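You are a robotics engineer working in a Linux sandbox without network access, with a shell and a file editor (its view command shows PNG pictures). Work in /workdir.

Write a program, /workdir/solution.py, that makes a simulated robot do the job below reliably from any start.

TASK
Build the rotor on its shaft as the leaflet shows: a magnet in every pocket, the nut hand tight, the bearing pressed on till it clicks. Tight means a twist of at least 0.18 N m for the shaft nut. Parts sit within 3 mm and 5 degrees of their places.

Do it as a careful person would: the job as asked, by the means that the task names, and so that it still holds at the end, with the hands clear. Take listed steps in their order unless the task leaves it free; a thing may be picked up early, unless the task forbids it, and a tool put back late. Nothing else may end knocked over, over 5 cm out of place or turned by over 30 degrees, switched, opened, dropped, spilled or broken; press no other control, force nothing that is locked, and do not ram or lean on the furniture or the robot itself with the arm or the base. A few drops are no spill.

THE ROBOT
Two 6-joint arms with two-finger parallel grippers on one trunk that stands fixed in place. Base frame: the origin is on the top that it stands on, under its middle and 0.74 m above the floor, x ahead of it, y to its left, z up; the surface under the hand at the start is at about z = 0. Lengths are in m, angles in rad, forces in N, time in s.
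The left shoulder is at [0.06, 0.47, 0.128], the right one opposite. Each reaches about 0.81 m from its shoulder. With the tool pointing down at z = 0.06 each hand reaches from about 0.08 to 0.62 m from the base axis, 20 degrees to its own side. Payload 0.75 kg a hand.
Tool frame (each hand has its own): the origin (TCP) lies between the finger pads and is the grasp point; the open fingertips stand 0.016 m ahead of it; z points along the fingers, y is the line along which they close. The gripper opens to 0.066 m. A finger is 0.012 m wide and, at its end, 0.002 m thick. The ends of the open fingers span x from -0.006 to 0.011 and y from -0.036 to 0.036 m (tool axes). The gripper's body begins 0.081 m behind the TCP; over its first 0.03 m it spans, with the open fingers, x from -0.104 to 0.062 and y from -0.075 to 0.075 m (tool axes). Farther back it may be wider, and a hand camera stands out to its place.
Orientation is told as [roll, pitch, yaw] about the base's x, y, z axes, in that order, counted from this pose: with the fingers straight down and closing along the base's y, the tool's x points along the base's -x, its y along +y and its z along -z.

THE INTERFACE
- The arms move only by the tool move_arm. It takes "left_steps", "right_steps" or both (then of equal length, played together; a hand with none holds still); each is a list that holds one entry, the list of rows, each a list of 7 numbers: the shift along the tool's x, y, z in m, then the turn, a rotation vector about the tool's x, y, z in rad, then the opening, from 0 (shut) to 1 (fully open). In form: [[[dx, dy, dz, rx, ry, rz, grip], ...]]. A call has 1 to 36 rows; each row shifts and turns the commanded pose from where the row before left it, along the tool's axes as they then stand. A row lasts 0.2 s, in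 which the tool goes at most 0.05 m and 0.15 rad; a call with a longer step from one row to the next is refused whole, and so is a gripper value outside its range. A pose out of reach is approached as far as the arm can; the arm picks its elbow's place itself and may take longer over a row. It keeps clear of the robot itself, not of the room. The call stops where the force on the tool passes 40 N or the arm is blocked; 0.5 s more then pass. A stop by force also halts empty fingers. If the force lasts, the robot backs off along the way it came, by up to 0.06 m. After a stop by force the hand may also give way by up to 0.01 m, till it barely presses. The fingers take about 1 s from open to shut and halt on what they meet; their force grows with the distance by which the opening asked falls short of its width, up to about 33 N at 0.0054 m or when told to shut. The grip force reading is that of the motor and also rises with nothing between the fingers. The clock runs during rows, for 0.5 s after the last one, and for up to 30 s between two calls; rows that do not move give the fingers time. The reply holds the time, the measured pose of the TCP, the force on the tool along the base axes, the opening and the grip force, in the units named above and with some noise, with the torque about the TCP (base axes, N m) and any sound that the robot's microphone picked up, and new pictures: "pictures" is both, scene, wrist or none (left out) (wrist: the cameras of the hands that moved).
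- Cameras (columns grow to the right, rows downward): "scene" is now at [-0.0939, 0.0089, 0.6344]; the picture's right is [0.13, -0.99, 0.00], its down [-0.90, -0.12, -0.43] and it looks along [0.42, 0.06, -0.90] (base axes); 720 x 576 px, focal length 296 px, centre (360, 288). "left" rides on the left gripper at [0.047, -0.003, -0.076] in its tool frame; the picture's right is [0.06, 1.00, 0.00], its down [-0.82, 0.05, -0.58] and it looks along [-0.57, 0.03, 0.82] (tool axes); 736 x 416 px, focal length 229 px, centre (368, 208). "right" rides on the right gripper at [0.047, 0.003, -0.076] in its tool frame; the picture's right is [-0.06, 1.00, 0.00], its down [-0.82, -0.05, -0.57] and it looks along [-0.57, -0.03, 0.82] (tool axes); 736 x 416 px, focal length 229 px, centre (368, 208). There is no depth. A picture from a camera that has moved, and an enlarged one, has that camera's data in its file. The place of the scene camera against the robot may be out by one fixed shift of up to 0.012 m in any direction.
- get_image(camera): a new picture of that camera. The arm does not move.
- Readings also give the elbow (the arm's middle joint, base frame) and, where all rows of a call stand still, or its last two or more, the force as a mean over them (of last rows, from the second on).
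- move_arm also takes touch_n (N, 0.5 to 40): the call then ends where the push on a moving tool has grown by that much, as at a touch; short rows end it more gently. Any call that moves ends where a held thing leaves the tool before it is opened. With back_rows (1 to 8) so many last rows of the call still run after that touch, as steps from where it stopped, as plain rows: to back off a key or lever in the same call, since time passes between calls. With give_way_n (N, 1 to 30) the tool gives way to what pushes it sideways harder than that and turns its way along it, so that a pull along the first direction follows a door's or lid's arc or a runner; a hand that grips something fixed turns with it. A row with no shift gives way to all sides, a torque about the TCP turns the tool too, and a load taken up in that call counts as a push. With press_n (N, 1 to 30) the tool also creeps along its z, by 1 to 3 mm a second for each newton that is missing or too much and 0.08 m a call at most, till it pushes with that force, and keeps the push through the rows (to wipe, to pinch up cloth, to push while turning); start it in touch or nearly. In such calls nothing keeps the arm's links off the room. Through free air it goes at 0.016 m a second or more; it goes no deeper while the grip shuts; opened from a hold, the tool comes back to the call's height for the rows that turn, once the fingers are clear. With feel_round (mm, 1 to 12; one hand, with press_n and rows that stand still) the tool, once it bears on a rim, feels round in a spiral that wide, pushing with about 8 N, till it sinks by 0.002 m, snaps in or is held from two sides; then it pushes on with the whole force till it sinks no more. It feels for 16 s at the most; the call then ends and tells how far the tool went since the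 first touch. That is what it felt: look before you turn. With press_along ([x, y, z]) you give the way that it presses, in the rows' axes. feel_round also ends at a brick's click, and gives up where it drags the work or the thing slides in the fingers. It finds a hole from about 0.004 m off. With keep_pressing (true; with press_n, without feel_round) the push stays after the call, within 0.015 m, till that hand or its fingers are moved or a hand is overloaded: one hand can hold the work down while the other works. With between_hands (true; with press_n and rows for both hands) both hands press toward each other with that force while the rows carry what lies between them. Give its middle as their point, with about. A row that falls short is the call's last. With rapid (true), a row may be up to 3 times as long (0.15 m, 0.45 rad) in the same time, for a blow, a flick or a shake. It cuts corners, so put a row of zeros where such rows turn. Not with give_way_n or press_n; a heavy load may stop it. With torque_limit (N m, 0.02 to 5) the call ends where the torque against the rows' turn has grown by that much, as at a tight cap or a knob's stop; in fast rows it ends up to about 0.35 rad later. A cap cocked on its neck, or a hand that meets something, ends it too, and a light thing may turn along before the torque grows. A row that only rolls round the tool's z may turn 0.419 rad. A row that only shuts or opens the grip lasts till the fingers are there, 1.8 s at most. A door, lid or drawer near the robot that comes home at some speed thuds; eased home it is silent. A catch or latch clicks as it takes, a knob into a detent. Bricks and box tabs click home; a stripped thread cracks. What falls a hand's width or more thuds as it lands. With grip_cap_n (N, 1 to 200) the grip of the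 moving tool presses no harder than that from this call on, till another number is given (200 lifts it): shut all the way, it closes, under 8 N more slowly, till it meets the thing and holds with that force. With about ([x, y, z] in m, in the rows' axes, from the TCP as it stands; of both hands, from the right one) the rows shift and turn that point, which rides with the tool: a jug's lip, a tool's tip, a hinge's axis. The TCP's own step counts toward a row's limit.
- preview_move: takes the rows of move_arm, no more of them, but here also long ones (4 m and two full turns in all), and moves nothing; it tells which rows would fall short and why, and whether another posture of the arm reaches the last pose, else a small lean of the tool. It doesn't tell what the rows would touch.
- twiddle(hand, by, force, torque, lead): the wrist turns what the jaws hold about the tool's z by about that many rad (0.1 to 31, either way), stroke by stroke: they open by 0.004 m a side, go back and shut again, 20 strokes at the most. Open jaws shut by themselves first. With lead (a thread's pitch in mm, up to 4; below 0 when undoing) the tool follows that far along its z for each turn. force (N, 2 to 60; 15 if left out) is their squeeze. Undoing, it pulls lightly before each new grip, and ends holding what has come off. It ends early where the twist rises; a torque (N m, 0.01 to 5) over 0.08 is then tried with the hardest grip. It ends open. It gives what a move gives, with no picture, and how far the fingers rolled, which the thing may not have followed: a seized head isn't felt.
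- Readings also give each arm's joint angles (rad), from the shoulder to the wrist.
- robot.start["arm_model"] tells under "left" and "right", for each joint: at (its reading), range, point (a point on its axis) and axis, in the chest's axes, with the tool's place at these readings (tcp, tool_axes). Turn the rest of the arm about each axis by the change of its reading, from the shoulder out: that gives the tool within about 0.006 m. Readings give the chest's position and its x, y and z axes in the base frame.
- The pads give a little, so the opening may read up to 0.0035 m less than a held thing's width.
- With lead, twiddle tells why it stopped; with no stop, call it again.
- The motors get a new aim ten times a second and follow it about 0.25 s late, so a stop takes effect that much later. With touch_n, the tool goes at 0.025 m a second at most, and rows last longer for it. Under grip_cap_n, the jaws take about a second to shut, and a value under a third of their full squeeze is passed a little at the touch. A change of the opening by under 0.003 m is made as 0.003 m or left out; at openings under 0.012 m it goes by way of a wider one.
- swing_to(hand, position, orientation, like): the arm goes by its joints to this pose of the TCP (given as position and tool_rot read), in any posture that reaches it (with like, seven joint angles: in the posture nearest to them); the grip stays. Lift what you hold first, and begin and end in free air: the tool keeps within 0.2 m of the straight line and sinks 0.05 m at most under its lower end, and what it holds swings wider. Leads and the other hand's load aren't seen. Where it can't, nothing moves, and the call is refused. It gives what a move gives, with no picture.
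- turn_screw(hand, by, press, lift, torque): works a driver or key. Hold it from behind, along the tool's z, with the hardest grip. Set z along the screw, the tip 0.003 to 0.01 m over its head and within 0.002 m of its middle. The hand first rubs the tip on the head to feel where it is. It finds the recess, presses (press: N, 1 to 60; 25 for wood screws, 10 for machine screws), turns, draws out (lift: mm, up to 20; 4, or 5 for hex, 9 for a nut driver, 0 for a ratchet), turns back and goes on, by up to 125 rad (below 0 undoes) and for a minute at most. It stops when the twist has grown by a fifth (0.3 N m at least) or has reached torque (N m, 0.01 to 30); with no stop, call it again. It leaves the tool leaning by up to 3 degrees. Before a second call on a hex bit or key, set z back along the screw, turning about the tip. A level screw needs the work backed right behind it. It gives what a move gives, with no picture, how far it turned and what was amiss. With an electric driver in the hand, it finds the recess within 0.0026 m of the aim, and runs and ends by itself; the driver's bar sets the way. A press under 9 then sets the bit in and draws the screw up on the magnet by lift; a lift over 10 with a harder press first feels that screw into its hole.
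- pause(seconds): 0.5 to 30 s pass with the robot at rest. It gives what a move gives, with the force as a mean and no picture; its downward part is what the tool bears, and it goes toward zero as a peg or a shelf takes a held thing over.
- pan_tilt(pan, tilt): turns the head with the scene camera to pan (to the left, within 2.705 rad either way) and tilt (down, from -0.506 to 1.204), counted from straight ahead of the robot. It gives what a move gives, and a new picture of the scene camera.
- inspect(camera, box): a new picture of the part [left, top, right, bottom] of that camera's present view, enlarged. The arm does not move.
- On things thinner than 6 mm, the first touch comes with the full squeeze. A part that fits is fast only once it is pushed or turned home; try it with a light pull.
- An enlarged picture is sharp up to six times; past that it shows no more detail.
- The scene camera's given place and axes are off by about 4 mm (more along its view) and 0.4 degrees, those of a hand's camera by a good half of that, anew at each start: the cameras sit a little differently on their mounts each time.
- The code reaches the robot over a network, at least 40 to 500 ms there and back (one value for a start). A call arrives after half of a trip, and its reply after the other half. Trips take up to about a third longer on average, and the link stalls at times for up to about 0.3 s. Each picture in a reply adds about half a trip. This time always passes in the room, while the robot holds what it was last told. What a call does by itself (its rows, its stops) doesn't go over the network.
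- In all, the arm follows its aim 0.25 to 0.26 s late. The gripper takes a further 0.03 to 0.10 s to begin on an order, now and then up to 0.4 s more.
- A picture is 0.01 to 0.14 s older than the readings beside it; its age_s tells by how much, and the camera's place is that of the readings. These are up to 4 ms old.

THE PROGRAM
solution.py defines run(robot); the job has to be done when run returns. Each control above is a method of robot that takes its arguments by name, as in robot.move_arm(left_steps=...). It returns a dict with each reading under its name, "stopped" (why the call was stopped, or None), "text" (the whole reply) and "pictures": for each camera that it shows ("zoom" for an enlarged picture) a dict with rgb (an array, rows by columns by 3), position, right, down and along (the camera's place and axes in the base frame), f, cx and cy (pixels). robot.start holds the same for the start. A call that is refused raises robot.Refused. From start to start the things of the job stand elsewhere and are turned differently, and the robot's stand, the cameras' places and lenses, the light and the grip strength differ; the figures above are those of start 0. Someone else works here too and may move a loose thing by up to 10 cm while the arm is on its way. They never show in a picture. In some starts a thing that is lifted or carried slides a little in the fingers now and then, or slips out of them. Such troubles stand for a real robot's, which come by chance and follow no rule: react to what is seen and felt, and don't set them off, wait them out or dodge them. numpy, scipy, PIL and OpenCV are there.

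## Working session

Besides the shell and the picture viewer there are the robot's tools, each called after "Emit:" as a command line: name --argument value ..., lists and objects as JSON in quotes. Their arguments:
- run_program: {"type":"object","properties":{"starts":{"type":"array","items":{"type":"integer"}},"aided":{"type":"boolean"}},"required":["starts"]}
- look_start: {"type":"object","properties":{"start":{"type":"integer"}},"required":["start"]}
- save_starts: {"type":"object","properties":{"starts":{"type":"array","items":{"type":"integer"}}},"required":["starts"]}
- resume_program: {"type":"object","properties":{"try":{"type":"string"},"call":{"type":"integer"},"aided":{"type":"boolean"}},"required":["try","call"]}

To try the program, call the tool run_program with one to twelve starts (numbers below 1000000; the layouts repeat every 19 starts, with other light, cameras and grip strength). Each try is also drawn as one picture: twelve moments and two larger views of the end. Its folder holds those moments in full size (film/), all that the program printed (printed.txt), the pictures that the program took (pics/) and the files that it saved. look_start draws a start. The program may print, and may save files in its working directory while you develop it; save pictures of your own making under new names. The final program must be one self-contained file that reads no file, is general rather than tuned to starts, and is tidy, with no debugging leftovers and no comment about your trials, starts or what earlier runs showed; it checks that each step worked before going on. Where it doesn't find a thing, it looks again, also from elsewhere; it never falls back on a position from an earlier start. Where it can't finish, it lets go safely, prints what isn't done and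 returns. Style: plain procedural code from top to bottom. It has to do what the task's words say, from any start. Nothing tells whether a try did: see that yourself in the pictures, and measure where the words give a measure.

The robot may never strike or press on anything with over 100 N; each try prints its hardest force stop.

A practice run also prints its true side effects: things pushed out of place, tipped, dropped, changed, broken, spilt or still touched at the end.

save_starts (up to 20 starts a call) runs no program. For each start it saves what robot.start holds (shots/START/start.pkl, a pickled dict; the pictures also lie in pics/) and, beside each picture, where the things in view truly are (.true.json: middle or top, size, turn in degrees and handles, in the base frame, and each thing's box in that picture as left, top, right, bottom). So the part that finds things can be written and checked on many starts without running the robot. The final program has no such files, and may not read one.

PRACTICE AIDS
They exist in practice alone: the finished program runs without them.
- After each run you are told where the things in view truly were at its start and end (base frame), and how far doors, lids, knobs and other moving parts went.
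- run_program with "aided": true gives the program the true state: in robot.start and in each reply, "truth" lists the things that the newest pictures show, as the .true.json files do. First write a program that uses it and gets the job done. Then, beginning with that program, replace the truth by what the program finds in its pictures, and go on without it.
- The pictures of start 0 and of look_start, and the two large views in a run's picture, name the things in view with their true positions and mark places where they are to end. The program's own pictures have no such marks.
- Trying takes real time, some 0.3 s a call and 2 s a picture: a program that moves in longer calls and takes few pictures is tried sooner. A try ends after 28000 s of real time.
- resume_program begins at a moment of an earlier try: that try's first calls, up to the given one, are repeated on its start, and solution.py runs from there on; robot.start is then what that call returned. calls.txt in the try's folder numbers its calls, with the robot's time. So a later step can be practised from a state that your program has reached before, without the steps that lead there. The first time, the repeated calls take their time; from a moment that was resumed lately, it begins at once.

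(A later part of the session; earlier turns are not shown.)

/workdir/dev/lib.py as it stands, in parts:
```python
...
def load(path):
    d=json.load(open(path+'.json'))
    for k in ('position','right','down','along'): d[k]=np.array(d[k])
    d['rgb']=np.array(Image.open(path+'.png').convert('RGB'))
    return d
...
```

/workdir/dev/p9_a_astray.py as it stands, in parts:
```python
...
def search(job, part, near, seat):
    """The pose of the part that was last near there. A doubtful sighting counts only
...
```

View /workdir/runs/045_start1013/pics/651_zoom.png

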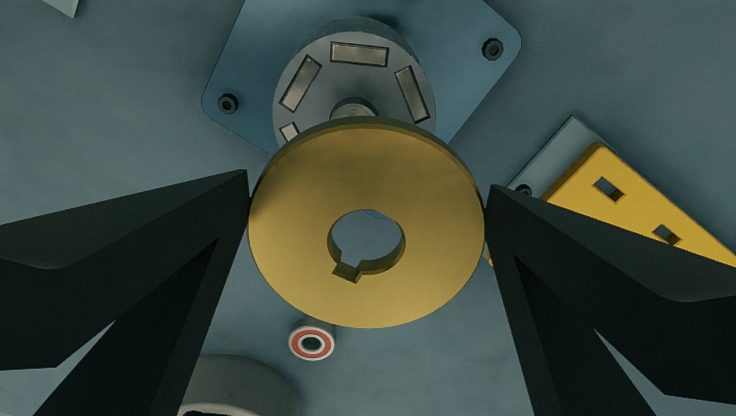

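```bash
cd /workdir; cat dev/p7_handle.py | sed -n 25,62p; sed -n 1,85p dev/p8_mount.py; cat dev/lib.py; cat dev/sub.py
```

```text
def holds(arm, part):
    return abs(arm.gap + 0.0008 - part.width) < 0.003


def see_held(arm, part, held, just_taken=False):
    """The part's pose in the tool's frame. Just taken, it is at the height at which it lay; later it may have slid."""
    if not holds(arm, part):
        raise Slipped
    view = hand_view(arm, apply(arm.tool @ held, (0, 0, part.height / 2)), max(part.radius, part.height / 2) + 0.01)
    view.camera, view.hidden[:] = arm.mount, 0
    edges = part.outline if just_taken else np.vstack([part.outline, part.detail])
    slides = np.arange(-3, max(10, (part.height - part.tips) / MM), 1.5)
    if just_taken:
        doubt, changes = (2, 0.5, 0.5, 0.4, 0.4, 3), [(x, 0) for x in (0, 0.7, -0.7, 1.5, -1.5)]
    else:
        doubt, changes = (0.4, 0.5, 1.5, 0.5, 0.5, 1.5), [(0, z) for z in slides]
    results = []
    for x, z in changes:
        T = fit(view, shifted(held, (x * MM, 0, z * MM)), edges, doubt, (1, 0.6, 0.5, 0.4))
        results.append((closeness(view, T, edges) - 0.02 * abs(x) - 0.01 * min(abs(z), 8), T))
    if not just_taken and max(share for share, _ in results) < 0.55:
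        shifts = cuboid(np.arange(-5, 6), [0], slides)
        T = closest_fit(view, turned(held, range(-9, 10, 3)), edges, shifts, (1, 0.5, 1.5, 1, 3, 3))
        results.append((closeness(view, T, edges) - 0.15, T))
    share, T = max(results, key=lambda entry: entry[0])
    log('held', part.name, '%.2f %.2f' % (share, support(view, T, edges)[0]), (difference(T, held) / U).round(1), 'in hand', T[:3, 3] / MM, 'at', xyh(arm.tool @ T), truth_of(part, arm.tool @ T))  #D
    return T if share > 0.3 else held


def use(job, arm):
    job.last = arm
    for other in job.arms:
        if other is not arm:
            park(other)


# ---------------------------------------------------------------- mounting


def wiggle(arm, T, radius, turn):
    """Presses toward the pose while circling round it and twisting to and fro."""
    path = []
    for s in np.linspace(0, 1, 24):
        a, r = 6 * np.pi * s, radius * min(1, 0.25 + s, 8 * (1 - s))
        change = np.array([r * np.cos(a), r * np.sin(a), 0, 0, 0, turn * np.sin(5 * np.pi * s)])
        path.append(joints_for(arm, nudged(T, change)))
    drive(arm, path, learn=False)


def lower(arm, held, seat, step, wiggles):
    """Takes the held part down to the seat, wiggling it where it catches. Gives how far above the seat it stays."""
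    tries, height = 0, (arm.tool @ held)[2, 3]
    while height > seat[2, 3] + 0.0012:
        goal = max(min(seat[2, 3] - 0.0005, height - 0.003), height - step)
        move(arm, at_height(seat, goal) @ inv(held), 0.003, learn=False, rest=3)
        state(arm, 'lower %.1f' % (goal / MM), at_height(seat, goal) @ inv(held))  #D
        before, height = height, (arm.tool @ held)[2, 3]
        if height > seat[2, 3] + 0.0012 and before - height < 0.4 * (before - goal):
            if tries == wiggles or height < seat[2, 3] + 0.0025:
                break
            tries += 1
            wiggle(arm, at_height(seat, height - 0.005) @ inv(held), (0.8 + 0.6 * tries) * MM, (0.5 + tries) * DEG)
            state(arm, 'wiggled', at_height(seat, height - 0.005) @ inv(held))  #D
            height = (arm.tool @ held)[2, 3]
    log('reached', '%.1f' % (height / MM))  #D
    return height - seat[2, 3]


def turn_seat(job, arm, part, held, seat):
    """Of the seat's equal turns, the one that leaves the hand the most room."""
    solids = obstacles(job, seat)
    options = [seat] if part.name in KEYWAYS else turned(seat, grasp_turns(part) / DEG)

    def worth(S):
        tool = S @ inv(held)
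        camera_outside = (S[:3, 3] - job.stand[:3, 3])[:2] @ tool[:2, 0] > 0.01
        return merit(room(arm, tool, open_for(part), solids)) + 0.02 * camera_outside

    return max(options, key=worth)


def slide_on(arm, part, held, seat):
    """Brings the part over the shaft's tip, takes it down as far as it goes, and lets go."""
    travel(arm, at_height(seat, SHAFT_TIP + 0.018) @ inv(held))
    held = see_held(arm, part, held)
    glide(arm, at_height(seat, SHAFT_TIP + 0.004) @ inv(held), 1)
    glide(arm, at_height(seat, 0.112 if part is A_BEARING else 0.101) @ inv(held), 0.6)
    state(arm, 'over', at_height(seat, 0.101) @ inv(held))  #D
    lower(arm, held, seat, 0.006, 4)
    let_go(arm, open_for(part))


def see_stack(job, arm, held=None):
    """The hand's view of the mounted stack, and the stack's pose in it."""
    stack = at_height(job.stand, STACK_FOOT)
    view = hand_view(arm, stack[:3, 3] + 0.025 * UP, 0.035)
    if held is not None:
        hide(view, apply(arm.tool @ held, A_MAGNET.solid), 5)
    hide(view, apply(job.stand, cylinder(8.3, 81, 122)), 3)
    T = fit(view, stack, STACK, (1.5, 1.5, 0.5, 0.2, 0.2, 3), (2, 1.5, 1, 0.6, 0.5, 0.4))
    log('stack', '%.2f' % support(view, T, STACK)[0], xyh(T), truth_of(A_STACK, T))  #D
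    return view, T if support(view, T, STACK)[0] > 0.6 else stack


def drop_in(job, arm, held, seat):
    """Sets the magnet into its pocket and lets go. Where it misses the pocket, it tries a little to the side.
    Tells whether it has let go."""
    in_stack = inv(at_height(job.stand, STACK_FOOT)) @ seat
    travel(arm, at_height(seat, STACK_TOP + 0.02) @ inv(held))
    for x, y in [(0, 0), (0, 0), (0.8, 0), (-0.8, 0), (0, 0.6), (0, -0.6), (1.6, 0), (-1.6, 0), (2.4, 0), (-2.4, 0)]:
        held = see_held(arm, A_MAGNET, held)
        pocket = see_stack(job, arm, held)[1] @ in_stack @ pose((x * MM, y * MM, 0))
        glide(arm, at_height(pocket, STACK_TOP + 0.002) @ inv(held), 0.5)
        state(arm, 'over', at_height(pocket, STACK_TOP + 0.002) @ inv(held))  #D
        if lower(arm, held, at_height(pocket, STACK_TOP - 0.01), 0.005, 1) < 0.005:
            let_go(arm, open_for(A_MAGNET))
            return True
        move(arm, at_height(seat, STACK_TOP + 0.02) @ inv(held), 0.005)
    return False


import sys, pickle, glob, json, time
from PIL import Image
for _f in ('p1_geom','p2_models','p3_vision','dbg'):
    exec(open('/workdir/dev/%s.py'%_f).read())
np.set_printoptions(precision=2, suppress=True, linewidth=200)
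def load(path):
    d=json.load(open(path+'.json'))
    for k in ('position','right','down','along'): d[k]=np.array(d[k])
    d['rgb']=np.array(Image.open(path+'.png').convert('RGB'))
    return d
def tool_pose(r,h):
    return pose(r[h+'_position'],Rotation.from_euler('xyz',r[h+'_tool_rot']).as_matrix()@FINGERS_DOWN)
def sweep(run):
    L=pickle.load(open(run+'/log.pkl','rb'))
    files=sorted(f[:-4] for f in glob.glob(run+'/pics/*.png') if not f.split('/')[-1].startswith('000'))
    out=[];k=0;last=None
    for t,r,p in L:
        if 'left_position' in r: last=r
        for c in p:
            out.append((t,c,files[k],last,r));k+=1
    return out

_M={}
def view_of(run,n):
    run='/workdir/runs/'+run
    if run not in _M: _M[run]=pickle.load(open(run+'/meta.pkl','rb')),sorted((f for f in glob.glob(run+'/pics/*.png') if not f.split('/')[-1].startswith('000')),key=lambda f:(int(f.split('/')[-1].split('_')[0]),f))
    M,files=_M[run]; m=M[n]
    f=run+'/scene_%03d.jpg'%n
    if not glob.glob(f): f=files[M['pics'][n]]
    v=make_view(dict(rgb=np.array(Image.open(f).convert('RGB')),**m['pic']),m['camera'])
    if m['arm']:
        keep=v.camera; v.camera=m['arm']['mount']
        for s in finger_solids(m['arm']['gap']): hide(v,s)
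        v.camera=keep
    return v,m
U=np.repeat([MM,DEG],3)
def xyh(T): return np.r_[T[:3, 3] / MM, heading(T) / DEG, lean(T) / DEG].round(1)
def sub(f,a,b):
    s=open('/workdir/dev/'+f).read(); assert s.count(a)==1,(f,a,s.count(a)); open('/workdir/dev/'+f,'w').write(s.replace(a,b))
def cut(f,start,end,new):
    s=open('/workdir/dev/'+f).read(); assert s.count(start)==1,(f,start,s.count(start)); i=s.index(start); j=s.index(end,i+1) if end else len(s)
    open('/workdir/dev/'+f,'w').write(s[:i]+new+s[j:])
```

```bash
cd /workdir; python3 - <<'E'
import glob,re,numpy as np
rows=[]
for f in sorted(glob.glob('runs/0[34]*_*/log.txt')):
    if f.split('/')[1][:3]<'034': continue
    for l in open(f):
        m=re.search(r'\[ *(\d+) +\d+s\] held (\w+) ([\d.-]+) ([\d.]+) \[(.*?)\] in hand \[(.*?)\] at \[(.*?)\](.*)',l)
        if m:
            d=np.array(m[5].split(),float); rows.append((f.split('/')[1],m[1],m[2],float(m[3]),float(m[4]),d,m[6],m[7],m[8]))
print(len(rows))
for r in rows:
    if r[3]<0.5 or np.abs(r[5][:3]).max()>2.2 or np.abs(r[5][3:]).max()>3: print(*r)
import collections
for k in ('disc','stack','magnet','nut','bearing'):
    s=np.array([r[3] for r in rows if r[2]==k]); print(k,len(s),np.percentile(s,[0,1,5,25,50,95]).round(2))
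E
grep -h 'reached' runs/03[4-9]_*/log.txt runs/04*_*/log.txt | awk '{print int($NF)}' | sort -n | uniq -c | tr '\n' ';'
```

```text
1296
034_start19 709 magnet 0.82 0.94 [-0.1 -0.1  2.8  0.   0.4  0.4]  3.55 -0.11 32.89 265.4  -9.   94.5 149.8   0.5  TRUE [270  -8 112] 60.0 tilt 1
034_start19 913 nut 0.63 0.85 [-0.3 -0.   4.  -0.   0.1 -0. ] -0.22 -0.05 21.37  245.6   -1.2  133.7 -120.3    0.3  TRUE [250   0 140] -60.0 tilt 6
034_start20 46 disc 0.44 0.67 [-2.9  0.   2.7 -0.4 -0.8  1. ] -0.01  0.01 17.18 253.    5.5 133.1 178.7   0.4  TRUE [250  -2 138] -91.0
034_start20 188 magnet 0.76 0.74 [-0.5  0.1  3.5  0.   0.5 -0.1]  4.6  -0.14 34.03 252.4 -12.8  96.9  90.    0.7  TRUE [250 -19 113] 0.0
034_start28 91 stack 0.85 0.98 [ 0.8  0.1  3.8 -0.1  0.  -0.4]  4.48  0.25 31.91  151.9  -59.2  126.8 -179.8    0.5  TRUE [150 -52 143] -90.0 tilt 1
037_start86 93 stack 0.86 0.97 [ 1.3 -0.1  3.3  0.2  0.8  3.2]  5.15  0.25 32.52 135.5 -52.4 135.8 176.2   0.6  TRUE [151 -50 153] -94.0 tilt 1
037_start88 181 magnet 0.79 0.82 [ 0.6 -0.2  0.5  0.  -0.1 -3.7]  3.55 -0.18 30.46  132.6 -139.9    5.4    0.1    0.1  TRUE [ 128 -140   20] -90.0
037_start92 164 magnet 0.85 0.83 [ 0.3 -0.1  0.3 -0.1 -0.  -3.9]  3.51 -0.13 30.81  169.7 -147.1    5.     0.2    0.1  TRUE [ 178 -140   20] -90.0
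037_start94 343 magnet 0.75 0.83 [-0.2  0.1  2.5 -0.   0.3 -0.1] -3.04  0.51 35.65 185.4  12.   95.4  29.2   2.8  TRUE [171  21 110] 119.0 tilt 4
037_start95 48 disc 0.59 0.87 [-3.4  0.   1.9 -0.2 -0.4 -1.4] -0.22  0.03 17.72  247.6  -10.3  130.8 -179.1    0.6  TRUE [247  -2 136] -90.0 tilt 1
037_start95 93 stack 0.8 0.95 [ 0.4 -0.   5.6  0.1  0.5  3.9]  3.7   0.12 32.59 249.5  -8.9 134.6 175.9   0.7  TRUE [248  -1 152] -94.0 tilt 1
037_start95 164 magnet 0.84 0.83 [ 0.2 -0.   0.7 -0.  -0.   3.2]  4.13 -0.02 30.31  276.9 -147.1    3.8    0.7    0.   TRUE [ 278 -139   20] -90.0
037_start95 449 magnet 0.74 0.83 [-0.1  0.   3.7  0.   0.   0.1]  4.6   0.01 32.62 251.9  10.2  90.3  89.5   1.1  TRUE [252  19 107] 0.0 tilt 1
039_start102 199 magnet 0.71 0.74 [-0.1 -0.   2.9  0.   0.2  0.1]  3.69 -0.16 33.06 215.7  46.8  91.3 149.6   0.9  TRUE [218  38 107] 60.0 tilt 1
039_start102 359 disc 0.75 0.93 [-1.7 -0.   3.8  0.2  1.5 -0.3]  2.12  0.05 19.95  197.7   59.2  135.  -179.9    1.6  TRUE [200  50 139] -91.0 tilt 3
039_start103 176 magnet 0.86 0.86 [ 0.6 -0.1  0.5 -0.  -0.1 -4. ]  4.33 -0.07 30.18  215.1 -184.8    5.3   -0.3    0.1  TRUE [ 228 -190   20] -90.0
039_start104 181 magnet 0.64 0.83 [-0.6  0.   3.1  0.1  0.7  0.3]  2.79 -0.12 33.53 153.4 -83.6  98.1  90.2   0.7  TRUE [151 -70 114] 0.0
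039_start104 291 magnet 0.77 0.83 [-0.2  0.   2.9 -0.   0.5  0.2]  3.2  -0.1  32.34 153.  -42.   97.7 -89.4   0.7  TRUE [151 -28 115] -180.0
039_start105 263 magnet 0.71 0.85 [-0.2  0.   2.8  0.2  0.2  0.1]  3.67 -0.05 32.   176.1 -42.7  98.2  30.5   0.2  TRUE [167 -40 114] -60.0 tilt 1
039_start94 46 disc 0.53 0.83 [-4.9  0.   2.4  0.2  1.5  1. ] -1.24  0.07 18.25 156.4 -12.4 135.4 178.2   1.6  TRUE [144  -3 139] -90.0 tilt 1
039_start94 392 nut 0.55 0.73 [-0.7  0.   4.5 -0.   0.3  0.4] -0.82 -0.1  22.    162.6   -8.7  135.2 -120.6    0.6  TRUE [149   1 141] -180.0 tilt 8
039_start97 172 magnet 0.82 0.83 [ 0.1  0.   0.3 -0.  -0.1  4.1]  3.43  0.04 31.58 192.1 -37.6   3.9  -0.3   0.1  TRUE [178 -40  20] -90.0
039_start97 486 nut 0.88 0.98 [-0.3  0.   2.7 -0.   1.5 -0.3]  0.09 -0.01 19.56 160.6 101.7 138.8 -59.7   1.5  TRUE [149 100 144] -180.0 tilt 3
039_start97 604 bearing 0.94 0.97 [-0.  -0.   3.7  0.  -0.1  0. ]  3.51 -0.02 20.8   159.4  101.1  136.4 -170.1    0.1  TRUE [148  99 142] 160.0
039_start99 407 magnet 0.84 0.82 [-0.2  0.   2.4 -0.   0.1  0.1]  3.47 -0.08 32.59 138.1 -43.2  98.3 -30.1   0.1  TRUE [134 -40 114] -120.0
040_start107 220 magnet 0.78 0.79 [-0.  -0.   2.5 -0.  -0.  -0.1]  3.12 -0.17 31.59 123.4  -8.6  99.  -29.8   0.2  TRUE [118 -10 115] -120.0
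040_start116 207 magnet 0.74 0.77 [-0.6 -0.1  3.1 -0.   0.5 -0.1]  3.84  0.01 33.38 159.6  79.  100.5  89.9   0.8  TRUE [149  81 117] 0.0 tilt 1
040_start116 640 nut 0.94 0.97 [-0.2 -0.   3.2  0.4 -0.  -0.2] -0.49 -0.01 20.1  158.6  97.9 137.4 -60.1   0.5  TRUE [148  99 144] -60.0 tilt 179
046_start1013 496 disc 0.58 0.9 [-4.2 -0.   2.  -0.3  0.3 -5.4] -5.32  0.07 18.27  245.4   40.9  135.1 -174.8    0.4  TRUE [247  49 139] -86.0 tilt 1
disc 226 [0.44 0.53 0.59 0.7  0.78 0.85]
stack 125 [0.78 0.81 0.85 0.88 0.9  0.93]
magnet 701 [0.64 0.7  0.73 0.79 0.82 0.88]
nut 126 [0.55 0.67 0.81 0.88 0.92 0.97]
bearing 118 [0.81 0.87 0.89 0.92 0.93 0.96]
      6 42;     24 43;     12 44;      6 45;      1 46;      4 48;     27 49;     14 50;      3 51;      1 52;      1 55;      1 56;      9 68;     24 69;     49 70;     88 71;     87 72;     21 73;      7 74;      3 75;      4 76;      3 77;      1 78;      1 79;      3 80;     39 81;     47 82;      7 83;      2 84;      1 86;      2 95;     26 96;     16 97;      3 98;      8 99;     19 100;     16 101;      4 102;
```

```bash
cd /workdir; ls runs/046_start1013/*.pkl; grep -E '=====|held disc|SLIPPED' runs/046_start1013/log.txt | cut -c1-220; cat runs/045_start1013/pics/651_zoom.json; sed -n 60,123p dev/p9_z_run.py
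```

```text
runs/046_start1013/ck_122.pkl
runs/046_start1013/ck_174.pkl
runs/046_start1013/ck_234.pkl
runs/046_start1013/ck_268.pkl
runs/046_start1013/ck_30.pkl
runs/046_start1013/ck_341.pkl
runs/046_start1013/ck_423.pkl
runs/046_start1013/ck_471.pkl
runs/046_start1013/ck_522.pkl
runs/046_start1013/ck_556.pkl
runs/046_start1013/ck_642.pkl
runs/046_start1013/ck_678.pkl
runs/046_start1013/ck_75.pkl
runs/046_start1013/meta.pkl
runs/046_start1013/view_10.pkl
[ 30    46s] ===== first disc checkpoint 30
[ 43    64s] held disc 0.82 0.93 [ 0.4  0.  -0.3  0.  -0.2 -0. ] in hand [ 4.53  0.02 16.18] at [213.4 184.9  13.7 148.9   0.3] TRUE [215 192  17] -120.0
[ 48    71s] held disc 0.74 0.83 [-0.2  0.   0.2  0.   0.1 -0.8] in hand [ 4.35  0.03 16.38] at [ 248.6   42.7  140.2 -179.1    0.1] TRUE [250  51 144] -89.0 tilt 1
[ 75   123s] ===== stack checkpoint 75
[122   191s] ===== magnet 1 checkpoint 122
[174   266s] ===== magnet 2 checkpoint 174
[234   354s] ===== magnet 3 checkpoint 234
[268   401s] ===== magnet 4 checkpoint 268
[341   504s] ===== magnet 5 checkpoint 341
[423   632s] ===== magnet 6 checkpoint 423
[471   698s] ===== second disc checkpoint 471
[491   726s] held disc 0.79 0.95 [-0.2  0.1 -0.1  0.1  0.5  0.1] in hand [-1.15  0.08 16.28] at [ 215.3  280.4   13.4 -130.4    0.9] TRUE [217 288  17] -37.0
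[496   734s] held disc 0.58 0.90 [-4.2 -0.   2.  -0.3  0.3 -5.4] in hand [-5.32  0.07 18.27] at [ 245.4   40.9  135.1 -174.8    0.4] TRUE [247  49 139] -86.0 tilt 1
[522   777s] ===== nut checkpoint 522
[556   820s] ===== tightening the nut checkpoint 556
[642  1044s] ===== bearing checkpoint 642
[678  1095s] ===== pressing the bearing checkpoint 678
{"position": [0.2928, 0.0728, 0.2365], "right": [0.5473, -0.837, 0.0011], "down": [-0.7075, -0.4618, 0.5349], "along": [-0.4472, -0.2935, -0.8449], "f": 460.9, "cx": 372.0, "cy": 279.3, "age_s": 0.052}            else:
                astray = arm.tool[:3, 3]
        except Slipped:
            log('SLIPPED', xyh(arm.tool))  #D
            astray = arm.tool[:3, 3]
            let_go(arm, open_for(part))
            if norm(astray[:2] - seat[:2, 3]) < 0.02 and is_seated(job, arm, part, seat):
                break
    else:
        raise Trouble("the %s does not get to its place" % part.name)
    job.built.append(apply(seat, part.solid))


STEPS = [("first disc", bring, A_DISC, pose(COLLAR * UP)),
         ("stack", bring, A_STACK, pose(STACK_FOOT * UP)),
         *(("magnet %d" % (k + 1), bring, A_MAGNET, pose(STACK_FOOT * UP) @ T) for k, T in enumerate(POCKETS)),
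         ("second disc", bring, A_DISC, pose(STACK_TOP * UP)),
         ("nut", bring, A_NUT, pose(THREAD_START * UP)),
         ("tightening the nut", screw_down),
         ("bearing", bring, A_BEARING, pose(BEARING_CATCH * UP)),
         ("pressing the bearing", press_home)]


def build(job):
    while job.steps:
        _, action, *details = job.steps[0]
        log('=====', job.steps[0][0], 'checkpoint', DBG.n); checkpoint(job)  #D
        action(job, *details)
        job.steps.pop(0)
    for arm in job.arms:
        park(arm)


def set_down(job, arm):
    """Lowers what the hand still holds onto a bare place, unless it is on the shaft."""
    on_shaft = norm(arm.tool[:2, 3] - job.stand[:2, 3]) < 0.03 and arm.tool[2, 3] < SHAFT_TIP + TIPS
    for spot in [] if on_shaft else free_spots(job, arm.tool[:3, 3])[:1]:
        T = pose(spot + 0.05 * UP, arm.tool[:3, :3])
        travel(arm, shifted(T, 0.02 * UP))
        touch_down(arm, T, -UP, 0.045)


def withdraw(job, arm):
    """Lets go as gently as may be and takes the hand away."""
    failures = Trouble, Slipped, job.robot.Refused
    if arm.opening == 0 and arm.gap > 0.002:
        with suppress(*failures):
            set_down(job, arm)
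    with suppress(*failures):
        let_go(arm, min(arm.gap + 0.012, FULL_GAP))
        park(arm)


def run(robot):
    arms = [make_arm(robot, name) for name in ("left", "right")]
    job = SimpleNamespace(robot=robot, arms=arms, last=None, failed=[], steps=list(STEPS))
    try:
        prepare(job)
        build(job)
    except (Trouble, Slipped, robot.Refused) as trouble:
        log('TROUBLE', repr(trouble), traceback.format_exc())  #D
        print("Not done:", ", ".join(step[0] for step in job.steps), "-", str(trouble) or "a part has slipped")
        for arm in sorted(arms, key=lambda arm: arm is not job.last):
            withdraw(job, arm)
```

```bash
cd /workdir; sed -n '/===== second disc/,/===== nut/p' runs/046_start1013/log.txt | cut -c1-230 | head -50; python3 - <<'E'
import glob,re,numpy as np
xs={}
for f in sorted(glob.glob('runs/0[34]*_*/log.txt')):
    if f.split('/')[1][:3]<'034': continue
    for l in open(f):
        m=re.search(r'\[ *(\d+) +\d+s\] held (\w+) ([\d.-]+) ([\d.]+) \[(.*?)\] in hand \[(.*?)\] at \[(.*?)\](.*)',l)
        if m and float(m[7].split()[2])<30:
            x=float(m[6].split()[0]); xs.setdefault(m[2],[]).append(x)
            if abs(x-(0 if m[2]=='nut' else 3.5))>2.2: print(f.split('/')[1],l.strip()[:200])
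for k,v in xs.items(): print(k,len(v),np.percentile(v,[0,5,50,95,100]).round(1))
E
```

```text
[471   698s] ===== second disc checkpoint 471
[476   710s]   locate disc ['0.98 [212.8 280.5  12.9  -0. ]', '0.96 [212.8 280.5  12.9   0. ]', '0.96 [212.8 280.5  12.9  -0. ]', '0.96 [212.8 280.5  12.9   0. ]']
[476   710s] lying disc 0.98 [212.8 280.5  12.9  -0.    0.2] TRUE [215 288  17] -40.0
[476   710s] keyway [1.06 1.04 0.75 0.72 0.5  0.49 0.43 0.41]
[483   718s]   locate disc ['0.91 [212.8 280.6  12.8   0.1]', '0.91 [212.8 280.6  12.8   0.1]', '0.91 [212.8 280.5  12.8   0.1]', '0.89 [212.8 280.6  12.8   0.1]']
[483   718s] lying disc 0.91 [212.8 280.6  12.8   0.1   0.3] TRUE [215 288  17] -40.0
[483   718s] keyway [0.92 0.9  0.66 0.66 0.46 0.41 0.35 0.33]
[484   719s]    glide z 35.5 [ 6.   2.3  1.1  0.  -0.6  0.7] F [0.22, 0.01, 1.47] gap 65.8
[485   720s]    glide z 29.7 [ 4.2  3.1  0.1 -0.  -0.4  1.1] F [0.2, -0.33, 0.89] gap 65.8
[489   725s]    settled z 29.7 [ 4.5  4.6  0.1  0.3 -0.4  1. ] F [-0.12, 0.04, -0.6] gap 65.8
[490   726s]    shut z 29.7 [ 3.1  3.9  0.1  0.4 -0.2  0.9] F [-1.02, -0.51, -0.29] gap 53.0
[491   726s] held disc 0.79 0.95 [-0.2  0.1 -0.1  0.1  0.5  0.1] in hand [-1.15  0.08 16.28] at [ 215.3  280.4   13.4 -130.4    0.9] TRUE [217 288  17] -37.0
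[496   734s] held disc 0.58 0.90 [-4.2 -0.   2.  -0.3  0.3 -5.4] in hand [-5.32  0.07 18.27] at [ 245.4   40.9  135.1 -174.8    0.4] TRUE [247  49 139] -86.0 tilt 1
[497   736s]    glide z 146.8 [ 6.1  3.4 -2.  -0.   0.   1. ] F [0.32, -0.66, -0.24] gap 52.8
[498   737s]    glide z 144.6 [ 3.1  1.7  0.4 -0.1  0.   0.5] F [0.06, -0.77, -0.24] gap 52.8
[503   743s]    glide z 141.7 [ 2.5  1.2  1.4 -0.2 -0.2 -0.1] F [-0.01, 0.2, -0.67] gap 52.8
[504   744s]    glide z 137.2 [ 2.5  0.6  1.1  0.  -0.  -0. ] F [0.01, -0.22, 0.13] gap 52.8
[505   745s]    glide z 133.1 [1.3 1.  1.1 0.1 0.2 0.3] F [-0.02, -0.8, -0.04] gap 52.8
[506   747s]    glide z 128.1 [ 1.9  0.5  0.4 -0.3  0.1  0.3] F [0.25, -0.48, 0.16] gap 52.8
[507   748s]    glide z 121.8 [ 1.4  1.3 -1.7 -0.1 -0.   0.3] F [-0.12, -0.57, 0.18] gap 52.8
[508   749s]    glide z 118.8 [ 1.5  1.2 -0.4  0.1  0.1  0.2] F [-1.27, 1.76, -0.93] gap 52.8
[512   754s]    over z 119.7 [ 2.   0.3  0.4 -0.   0.   0.2] F [-0.79, 1.66, -1.69] gap 52.8
[513   756s]    lower 95.4 z 115.6 [ 1.5  0.1  1.9 -0.3 -0.   0.1] F [-0.1, -1.13, 2.24] gap 52.8
[514   757s]    lower 91.4 z 114.4 [ 1.1  0.1  4.8 -0.3 -0.   0. ] F [-2.01, 1.85, 4.38] gap 52.7
[515   763s]    wiggled z 109.9 [0.8 0.4 0.5 0.2 0.3 0.3] F [-1.71, -3.56, 0.62] gap 52.6
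[516   765s]    lower 85.7 z 107.9 [ 0.6 -0.2  4.  -0.  -0.1 -0. ] F [-1.49, 0.55, 0.78] gap 52.6
[517   771s]    wiggled z 102.5 [ 0.6  0.2 -0.4  0.   0.7  0.2] F [-1.61, -2.15, 0.2] gap 52.4
[518   772s]    lower 81.2 z 101.5 [0.7 0.5 2.1 0.1 0.4 0.4] F [-0.54, -0.91, 0.16] gap 52.4
[518   772s] reached 83.3
[522   777s] on shaft disc 0.72 0.87 [248.2  42.4  81.  179.9   0.1] TRUE [250  50  85] -89.0
[522   777s] ===== nut checkpoint 522
036_start82 [130   173s] held nut 0.92 0.93 [-0.2  0.1  0.   0.1  0.   0.1] in hand [ 3.31  0.07 16.93] at [160.5  41.    0.7  -9.5   0.1] TRUE [171  36   5] -69.0
037_start94 [338   516s] held magnet 0.83 0.82 [ 0.1  0.4  0.4  0.1  0.1 -0.3] in hand [-2.86  0.42 33.14] at [295.2 -40.4   0.8  20.5   0.3] TRUE [281 -30  16] 111.0 tilt 1
046_start1013 [320   476s] held magnet 0.83 0.90 [-0.3  0.   0.2 -0.   0.   0.1] in hand [-0.67  0.01 28.04] at [152.1 -71.7   0.6 -90.4   0. ] TRUE [155 -65  16] 180.0
046_start1013 [491   726s] held disc 0.79 0.95 [-0.2  0.1 -0.1  0.1  0.5  0.1] in hand [-1.15  0.08 16.28] at [ 215.3  280.4   13.4 -130.4    0.9] TRUE [217 288  17] -37.0
disc 128 [-1.2  2.7  3.6  4.5  4.9]
stack 75 [2.2 2.6 3.6 4.4 4.6]
magnet 353 [-2.9  2.7  3.6  4.6  5.2]
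nut 79 [-1.6 -0.9  0.   0.9  3.3]
bearing 71 [1.8 2.6 3.5 4.2 5. ]
```

```bash
cd /workdir; python3 - <<'E'
import pickle,numpy as np
np.set_printoptions(precision=1,suppress=True,linewidth=220)
M=pickle.load(open('runs/046_start1013/meta.pkl','rb'))
for d in M['drives']:
    if 468<=d['n']<=505 and d['arm']=='left':
        print(d['n'],d['rows'],d['learn'],d['done'],'q',np.round(d['q1'],2).tolist(),'goal-q1',(d['goal']-d['q1'])*1e3,'aim-q1',(d['aim']-d['q1'])*1e3,'lagmid',d['lag'].mean(0)*1e3)
E
grep -E '>>' runs/046_start1013/log.txt | cut -c1-260
```

```text
474 15 True True q [0.86, -0.35, 2.11, -0.06, 1.42, 0.89] goal-q1 [10.3 -5.6 -1.6 -0.1 -5.2 -7. ] aim-q1 [ 13.2  -9.6 -10.5  27.5  -7.5  13.6] lagmid [ 0.  -9.6 -7.6 28.4  2.  11.8]
475 5 True True q [0.86, -0.22, 2.34, -0.06, 1.04, 0.87] goal-q1 [10.4 -1.4  8.5  5.1 -0.  19.9] aim-q1 [ 21.3 -10.    2.1  33.7  -6.4  21.7] lagmid [  5.7 -12.7  -8.4  28.3  -0.9   7.9]
477 1 False True q [0.88, -0.22, 2.34, -0.07, 1.05, 0.85] goal-q1 [10.3 -3.9  1.   2.6 -0.8 -3.8] aim-q1 [ 25.6 -21.    1.2  30.6   3.8  10. ] lagmid [  8.  -13.4  -3.7  28.3  -0.9  15. ]
478 4 True True q [0.88, -0.13, 2.4, -0.07, 0.9, 0.84] goal-q1 [13.4 -0.6  4.8  8.9 -8.1  6.2] aim-q1 [ 29.  -10.2   4.8  38.2 -14.   19.5] lagmid [  8.  -13.4  -3.7  28.3  -0.9  15. ]
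479 1 True True q [0.88, -0.13, 2.4, -0.07, 0.9, 0.84] goal-q1 [11.6 -0.6  2.3  6.8  1.   8.9] aim-q1 [ 27.1 -14.1   6.2  40.2 -11.4  24.9] lagmid [  8.  -13.8  -1.1  30.   -5.4  15. ]
480 1 True True q [0.88, -0.13, 2.41, -0.06, 0.9, 0.85] goal-q1 [14.  -1.1 -6.4  2.2  2.2  2.1] aim-q1 [ 29.5 -14.9  -0.4  36.9  -2.6  20.9] lagmid [  8.  -13.8   0.2  30.   -4.8  15. ]
481 1 True True q [0.88, -0.13, 2.41, -0.07, 0.89, 0.85] goal-q1 [13.8 -0.9 -2.   3.7  0.8  4. ] aim-q1 [ 29.2 -15.   -9.5  39.   -4.1  18.7] lagmid [  8.  -13.8  -3.4  30.   -4.8  15. ]
482 1 True True q [0.88, -0.13, 2.41, -0.06, 0.9, 0.86] goal-q1 [14.3 -3.4 -1.4  0.4  0.4 -8.4] aim-q1 [ 29.8 -21.  -10.3  36.9   2.5  10.9] lagmid [  8.  -13.8  -4.5  30.   -4.8  15. ]
484 1 True True q [0.88, -0.12, 2.41, -0.08, 0.87, 0.86] goal-q1 [18.1  0.4  4.7 10.9  1.1  2. ] aim-q1 [ 33.7 -10.7   4.5  34.  -11.1  11.8] lagmid [  8.  -15.7  -5.2  30.   -4.6  10.4]
485 1 True True q [0.88, -0.1, 2.42, -0.08, 0.85, 0.85] goal-q1 [16.7  1.9 -1.9  7.6  4.6  8.5] aim-q1 [32.6 -9.   1.5 40.7 -6.3 18.1] lagmid [  8.  -15.5  -2.7  30.   -4.   10.4]
486 1 True True q [0.88, -0.1, 2.42, -0.07, 0.85, 0.85] goal-q1 [15.6 -0.1 -1.6  4.2  0.7  9.6] aim-q1 [ 31.  -14.4  -5.4  40.1   5.2  21.7] lagmid [  8.  -14.4  -3.7  30.   -1.4  10.4]
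487 1 True True q [0.88, -0.1, 2.42, -0.07, 0.85, 0.87] goal-q1 [18.4 -0.2 -0.1  1.8 -3.3 -5.9] aim-q1 [ 33.7 -14.5  -9.6  38.7  -4.1  14.1] lagmid [  8.  -14.4  -3.7  30.   -1.   15. ]
488 1 True True q [0.87, -0.1, 2.42, -0.06, 0.85, 0.87] goal-q1 [19.5  0.2 -1.7 -3.1  0.8 -6. ] aim-q1 [ 34.4 -14.2 -11.1  34.6  -0.4   3.7] lagmid [  8.  -14.4  -3.7  30.   -1.   11.8]
489 1 True True q [0.88, -0.1, 2.42, -0.08, 0.86, 0.85] goal-q1 [16.   0.  -0.7 16.2 -1.3 13. ] aim-q1 [ 31.2 -14.7 -11.1  38.3  -2.9  17.3] lagmid [  8.  -14.4  -4.7  28.3  -1.    8.5]
492 5 True True q [0.88, -0.16, 2.39, -0.07, 0.96, 0.86] goal-q1 [14.6 -5.4 -2.6  5.7 -1.   2.5] aim-q1 [ 30.3 -24.6 -14.3  37.9   4.7  18.4] lagmid [  8.  -14.4  -5.   30.   -1.   15. ]
493 7 False True q [0.87, -0.35, 2.11, -0.07, 1.43, 0.87] goal-q1 [ 6.7  2.4  0.7 -1.4 -6.1 -4.7] aim-q1 [ 14.5 -21.3 -13.   32.5  -1.8  12.8] lagmid [  8.  -17.4  -6.4  30.   -1.6  15. ]
494 8 True True q [1.15, 0.38, 1.24, -0.06, 1.55, 1.46] goal-q1 [ 1.9 -9.8 -8.6 -3.2  3.2 -7.2] aim-q1 [ 17.4 -20.8 -22.1  30.3   7.5   9.3] lagmid [  8.  -17.4  -6.4  30.   -1.6  15. ]
495 1 True True q [1.15, 0.39, 1.29, -0.06, 1.5, 1.46] goal-q1 [ 1.1 -6.4  0.4  1.7 -1.8 -4.3] aim-q1 [ 16.8 -33.2  -1.6  26.6  -8.2   4.9] lagmid [  8.  -22.8 -11.2  28.2   0.1  11.1]
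497 1 True True q [1.13, 0.39, 1.31, -0.05, 1.47, 1.56] goal-q1 [15.3  0.5 -7.5 -0.7  7.   1.6] aim-q1 [ 15.8 -25.7  -9.2  30.8  -1.1  12.9] lagmid [  8.  -26.3 -11.   29.2  -0.9   8.7]
498 1 True True q [1.14, 0.39, 1.31, -0.05, 1.46, 1.56] goal-q1 [ 8.3  2.5 -2.5 -1.6  2.1  0.9] aim-q1 [ 20.2 -24.2  -9.8  26.7  -0.8  10.3] lagmid [  8.  -26.3 -15.1  28.8   3.    9.6]
499 1 True True q [1.14, 0.39, 1.32, -0.05, 1.46, 1.56] goal-q1 [ 6.7  0.7 -0.6  0.  -1.  -0.9] aim-q1 [ 20.5 -25.5 -10.4  28.7  -1.8   8.3] lagmid [  8.  -26.3 -16.5  28.8   4.1   9.6]
500 1 True True q [1.14, 0.39, 1.32, -0.05, 1.46, 1.57] goal-q1 [ 4.9 -0.3  0.5  0.   0.2 -1.3] aim-q1 [ 20.4 -27.1 -15.6  28.8  -1.9   8.5] lagmid [  8.  -26.3 -16.8  28.8   3.6   9.6]
501 1 True True q [1.14, 0.39, 1.32, -0.05, 1.46, 1.57] goal-q1 [ 4.9  0.   0.3 -0.  -0.3 -0. ] aim-q1 [ 20.4 -26.3 -16.4  28.8   3.2   9.5] lagmid [  8.  -26.3 -16.8  28.8   3.7   9.6]
502 1 True True q [1.14, 0.39, 1.31, -0.05, 1.46, 1.57] goal-q1 [ 4.8 -0.3  0.5 -0.  -0.2  0.1] aim-q1 [ 20.3 -26.7 -16.2  28.8   3.3   9.6] lagmid [  8.  -26.3 -16.8  28.8   3.7   9.6]
503 1 True True q [1.14, 0.39, 1.32, -0.06, 1.45, 1.57] goal-q1 [ 4.8  4.1 -1.8  2.6  2.2 -5.4] aim-q1 [ 20.6 -17.  -11.6  28.8   0.3   4.4] lagmid [  8.  -26.3 -16.8  28.8   3.7   9.6]
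504 1 True True q [1.14, 0.4, 1.33, -0.06, 1.45, 1.57] goal-q1 [ 5.1 -1.8  6.5  0.7 -5.3 -5.3] aim-q1 [ 20.9 -19.2  -5.4  31.9  -4.7   1.6] lagmid [  8.  -24.  -17.8  30.    4.9   9.6]
505 1 True True q [1.14, 0.4, 1.34, -0.05, 1.44, 1.57] goal-q1 [ 4.9 -0.1  4.  -3.4 -6.7 -1. ] aim-q1 [ 20.3 -25.4  -2.1  26.8 -11.1   1.8] lagmid [  8.  -25.  -14.2  30.    2.    6.7]
[630  1028s]    >> move_arm ['stopped in row 24 (left hand): the torque grew by the amount asked; the commanded pose is now the measured one']
[692  1114s]    >> move_arm ['heard: snap']
```

```bash
cd /workdir; python3 - <<'E'
import pickle,numpy as np
np.set_printoptions(precision=0,suppress=True,linewidth=220)
M=pickle.load(open('runs/046_start1013/meta.pkl','rb'))
for d in M['drives']:
    if d['n']<=475 and d['arm']=='left' and d['rows']>5:
        print(d['n'],d['rows'],int(d['learn']),int(d['done']),'q',np.round(d['q1'],2).tolist(),'aim-q1',(d['aim']-d['q1'])*1e3,'lagmid',d['lag'].mean(0)*1e3)
E
grep -E 'fetch|put at|look_for|=====' runs/046_start1013/log.txt | cut -c1-200; sed -n '/^def command/,/^def line/p;/^def learn_lag/,/^def move/p' dev/p4_arm.py
```

```text
1 8 1 1 q [0.12, -0.49, 2.07, 0.01, 1.56, -0.13] aim-q1 [ 15.  -4.   2. -11.  -0. -10.] lagmid [0. 0. 0. 0. 0. 0.]
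23 10 1 1 q [1.17, 0.16, 1.46, -0.01, 1.52, -0.01] aim-q1 [ -1.  10. -14.   4.   5.   5.] lagmid [ 8.  3. -2. -5.  2. -8.]
25 7 1 1 q [0.99, 0.14, 1.59, -0.06, 1.44, 0.88] aim-q1 [ -0. -15.   7.  -2.  -3.   2.] lagmid [ 3.  2. -6.  3.  2. -1.]
27 9 1 1 q [1.26, 0.03, 1.76, -0.06, 1.37, -0.44] aim-q1 [  3. -10.   2.   4.  -1.  -4.] lagmid [ 2. -3. -2.  1.  1. -2.]
33 6 1 1 q [1.07, 0.03, 2.08, -0.06, 1.06, 0.51] aim-q1 [-4. 10.  2.  6. -1.  4.] lagmid [-1.  0.  0.  4.  0. -1.]
45 7 0 1 q [1.08, -0.08, 1.85, -0.06, 1.41, 0.51] aim-q1 [ -2. -12. -11.   5.  10.   2.] lagmid [-3. -3.  0.  5.  1. -1.]
63 24 0 1 q [1.16, 0.45, 1.39, -0.06, 1.34, -0.09] aim-q1 [-3. -2.  9.  5. -4.  5.] lagmid [-1. -4. -4.  6.  1.  2.]
66 24 0 1 q [1.16, 0.46, 1.41, -0.06, 1.31, -0.08] aim-q1 [ -3.  -3.  10.   4. -10.   4.] lagmid [-1. -4. -4.  6.  1.  2.]
69 24 0 1 q [1.16, 0.47, 1.43, -0.06, 1.27, -0.09] aim-q1 [ -3. -20.   5.   5.  -3.   7.] lagmid [-1. -4. -4.  6.  1.  2.]
74 10 1 1 q [1.16, 0.41, 1.26, -0.06, 1.5, -0.09] aim-q1 [ -3. -21.  -4.   5.  -1.   2.] lagmid [-1. -4. -4.  6.  1.  2.]
77 8 1 1 q [0.61, -0.1, 1.86, -0.05, 1.4, 0.01] aim-q1 [-3. -8. -2. -0.  2.  8.] lagmid [-1. -8. -0.  6. -2.  2.]
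78 6 1 1 q [0.61, 0.03, 2.07, -0.05, 1.07, 0.02] aim-q1 [ 0.  5.  3. -7. -1. -2.] lagmid [-1. -2. -4.  2.  1.  3.]
94 7 0 1 q [0.61, -0.1, 1.87, -0.06, 1.41, 0.0] aim-q1 [  0. -10. -18.  -5.   7.  -0.] lagmid [-1. -5.  0. -3. -1. -1.]
95 25 1 1 q [1.17, 0.38, 1.24, -0.07, 1.56, 2.51] aim-q1 [-2.  0. -7.  6. -0.  9.] lagmid [-1. -5.  0. -3. -1. -1.]
121 8 1 1 q [1.16, 0.38, 1.3, -0.07, 1.49, 2.52] aim-q1 [ -1. -27.   6.   4.  -5.  -1.] lagmid [ -2. -10.  -0.   4.  -2.  -0.]
124 30 1 1 q [0.12, -0.5, 2.06, -0.04, 1.58, -0.12] aim-q1 [ 11.  -1.  -7. -14.   4. -15.] lagmid [ -2. -13.   7.   4.  -6.  -0.]
301 15 1 1 q [1.42, 0.78, 0.54, -0.08, 1.85, 0.18] aim-q1 [ -3. -36.  -5.  10. -34.   2.] lagmid [ 6.  1.  1. -8. -1. -4.]
322 7 0 1 q [1.41, 0.75, 0.61, -0.06, 1.83, 0.18] aim-q1 [ -1.   2. -90.   9.  13.  -1.] lagmid [  0. -17. -45.   8.  -7.   0.]
323 9 1 1 q [1.12, 0.38, 1.21, -0.09, 1.59, 1.51] aim-q1 [ -6. -42.  -7.  29.  -4.   7.] lagmid [  0. -17. -45.   8.  -7.   0.]
343 21 1 1 q [0.16, -0.51, 2.04, -0.06, 1.59, -0.14] aim-q1 [-3. -6.  9. 33. -1. 20.] lagmid [ -6. -30.  -6.  25.  -5.   8.]
372 26 1 1 q [1.44, 0.76, 0.63, -0.06, 1.8, 1.71] aim-q1 [  3. -12. -46.  22.  18.   2.] lagmid [  0. -14.  -1.  28.  -5.  15.]
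390 7 0 1 q [1.46, 0.73, 0.62, -0.06, 1.83, 1.68] aim-q1 [  5. -38. -52.  21.  18.  -5.] lagmid [  7. -34. -33.  21.   8.   1.]
391 13 1 1 q [1.15, 0.33, 1.28, -0.06, 1.54, 0.42] aim-q1 [ -1. -49.   5.  25.  -8.   2.] lagmid [  7. -34. -33.  21.   8.   1.]
402 24 0 1 q [1.14, 0.36, 1.47, -0.05, 1.33, 0.38] aim-q1 [  1. -11.   4.  24.   3.  14.] lagmid [  2. -30. -21.  27.   8.   5.]
417 24 0 1 q [1.14, 0.37, 1.48, -0.05, 1.32, 0.41] aim-q1 [ -0. -19.  -6.  25.   2.  15.] lagmid [  4. -28. -20.  26.   3.   5.]
425 13 1 1 q [0.16, -0.5, 2.03, -0.06, 1.58, -0.14] aim-q1 [-3. -6. -4. 30.  6. 23.] lagmid [  4. -26. -18.  26.   1.   5.]
474 15 1 1 q [0.86, -0.35, 2.11, -0.06, 1.42, 0.89] aim-q1 [ 13. -10. -11.  27.  -7.  14.] lagmid [  0. -10.  -8.  28.   2.  12.]
[ 30    46s] ===== first disc checkpoint 30
[ 75   123s] ===== stack checkpoint 75
[122   191s] ===== magnet 1 checkpoint 122
[174   266s] ===== magnet 2 checkpoint 174
[234   354s] ===== magnet 3 checkpoint 234
[268   401s] ===== magnet 4 checkpoint 268
[287   424s] put at [151.8 -69.   29.1 -92.7 179.8] [152. -72.   0. -90.   0.]
[341   504s] ===== magnet 5 checkpoint 341
[357   527s] put at [132.  -95.9  29.9 172.7 179.8] [128. -96.   0.   0.   0.]
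[423   632s] ===== magnet 6 checkpoint 423
[471   698s] ===== second disc checkpoint 471
[522   777s] ===== nut checkpoint 522
[556   820s] ===== tightening the nut checkpoint 556
[642  1044s] ===== bearing checkpoint 642
[678  1095s] ===== pressing the bearing checkpoint 678
def command(arm, aims, rest=2, **options):
    """Takes the commanded pose through the given read poses, a row for each, and then rests.
    Rows are rounded as the robot takes them, so that the commanded pose stays known."""
    steps = []
    for aim in aims:
        whole = inv(arm.aim) @ aim
        for left in range(int(max(norm(whole[:3, 3]) / 0.049, norm(rotvec(whole)) / 0.147)) + 1, 0, -1):
            whole = inv(arm.aim) @ aim
            steps.append(np.r_[np.round(whole[:3, 3] / left, 4), np.round(rotvec(whole) / left, 3)])
            arm.aim = arm.aim @ pose(steps[-1][:3], rot(steps[-1][3:]))
    rows = [[*map(float, step), float(np.clip(arm.opening / FULL_GAP, 0, 1))] for step in steps + [np.zeros(6)] * rest]
    for k in range(0, len(rows), 36):
        reply = arm.robot.move_arm(**{arm.name + "_steps": [rows[k:k + 36]]}, **options)
        take_readings(arm, reply)
        if reply["stopped"]:
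            arm.aim = arm.read
            if arm.opening == 0 and "left the tool" in reply["text"]:
                raise Slipped
            return False
        if "as far as the arm can" in reply["text"]:
            arm.aim = forward(arm, arm.joints + arm.lag.mean(0))[0]
            return False
    return True


def line(arm, A, B, stride):
def learn_lag(arm, goal, sense):
    """Learns from how far the joints, last turned in this sense, have stayed short of the goal. A joint that
    trails in free air by more than any lag explains shows that the commanded pose is not where it was thought."""
    rates = np.where(np.array([[-1], [1]]) == sense, 0.8, 0.3 * np.abs(sense))
    arm.lag += rates * np.clip(goal - arm.joints, -0.03, 0.03)
    half = np.clip(np.diff(arm.lag, axis=0)[0] / 2, 0.3 * FRICTION, 2.5 * FRICTION)
    arm.lag = np.clip(arm.lag.mean(0), -LOADED, LOADED) + [-half, half]
    trail = inverse(arm, arm.aim) - arm.joints
    lost = np.abs(trail) > LOADED + 3.5 * FRICTION
    if lost.any() and arm.tool[2, 3] > CRUISE - 0.02:
        log('RESYNC', arm.name, (trail / MM).round(), lost)  #D
        arm.aim = forward(arm, arm.joints + np.where(lost, sense * FRICTION, trail))[0]
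        arm.lag = np.where(lost, [-FRICTION, FRICTION], arm.lag)


def drive(arm, path, rest=2, learn=True, **options):
    """Takes the joints through a path of readings, kept off their ends, with each command ahead by the joint's lag."""
    path = np.clip(path, *(arm.limits + (0.06, -0.06)).T)
    aims, reached, sense = [], arm.joints, np.zeros(6)
    for joints in path:
        going = np.abs(joints - reached) > FINEST
        sense, reached = np.where(going, np.sign(joints - reached), sense), np.where(going, joints, reached)
        aims.append(forward(arm, joints + arm.lag.mean(0) + sense * np.diff(arm.lag, axis=0)[0] / 2)[0])
    done = command(arm, aims, rest, **options)
    if done and learn:
        learn_lag(arm, path[-1], sense)
    return done


def move(arm, T, stride=0.035, **options):
```

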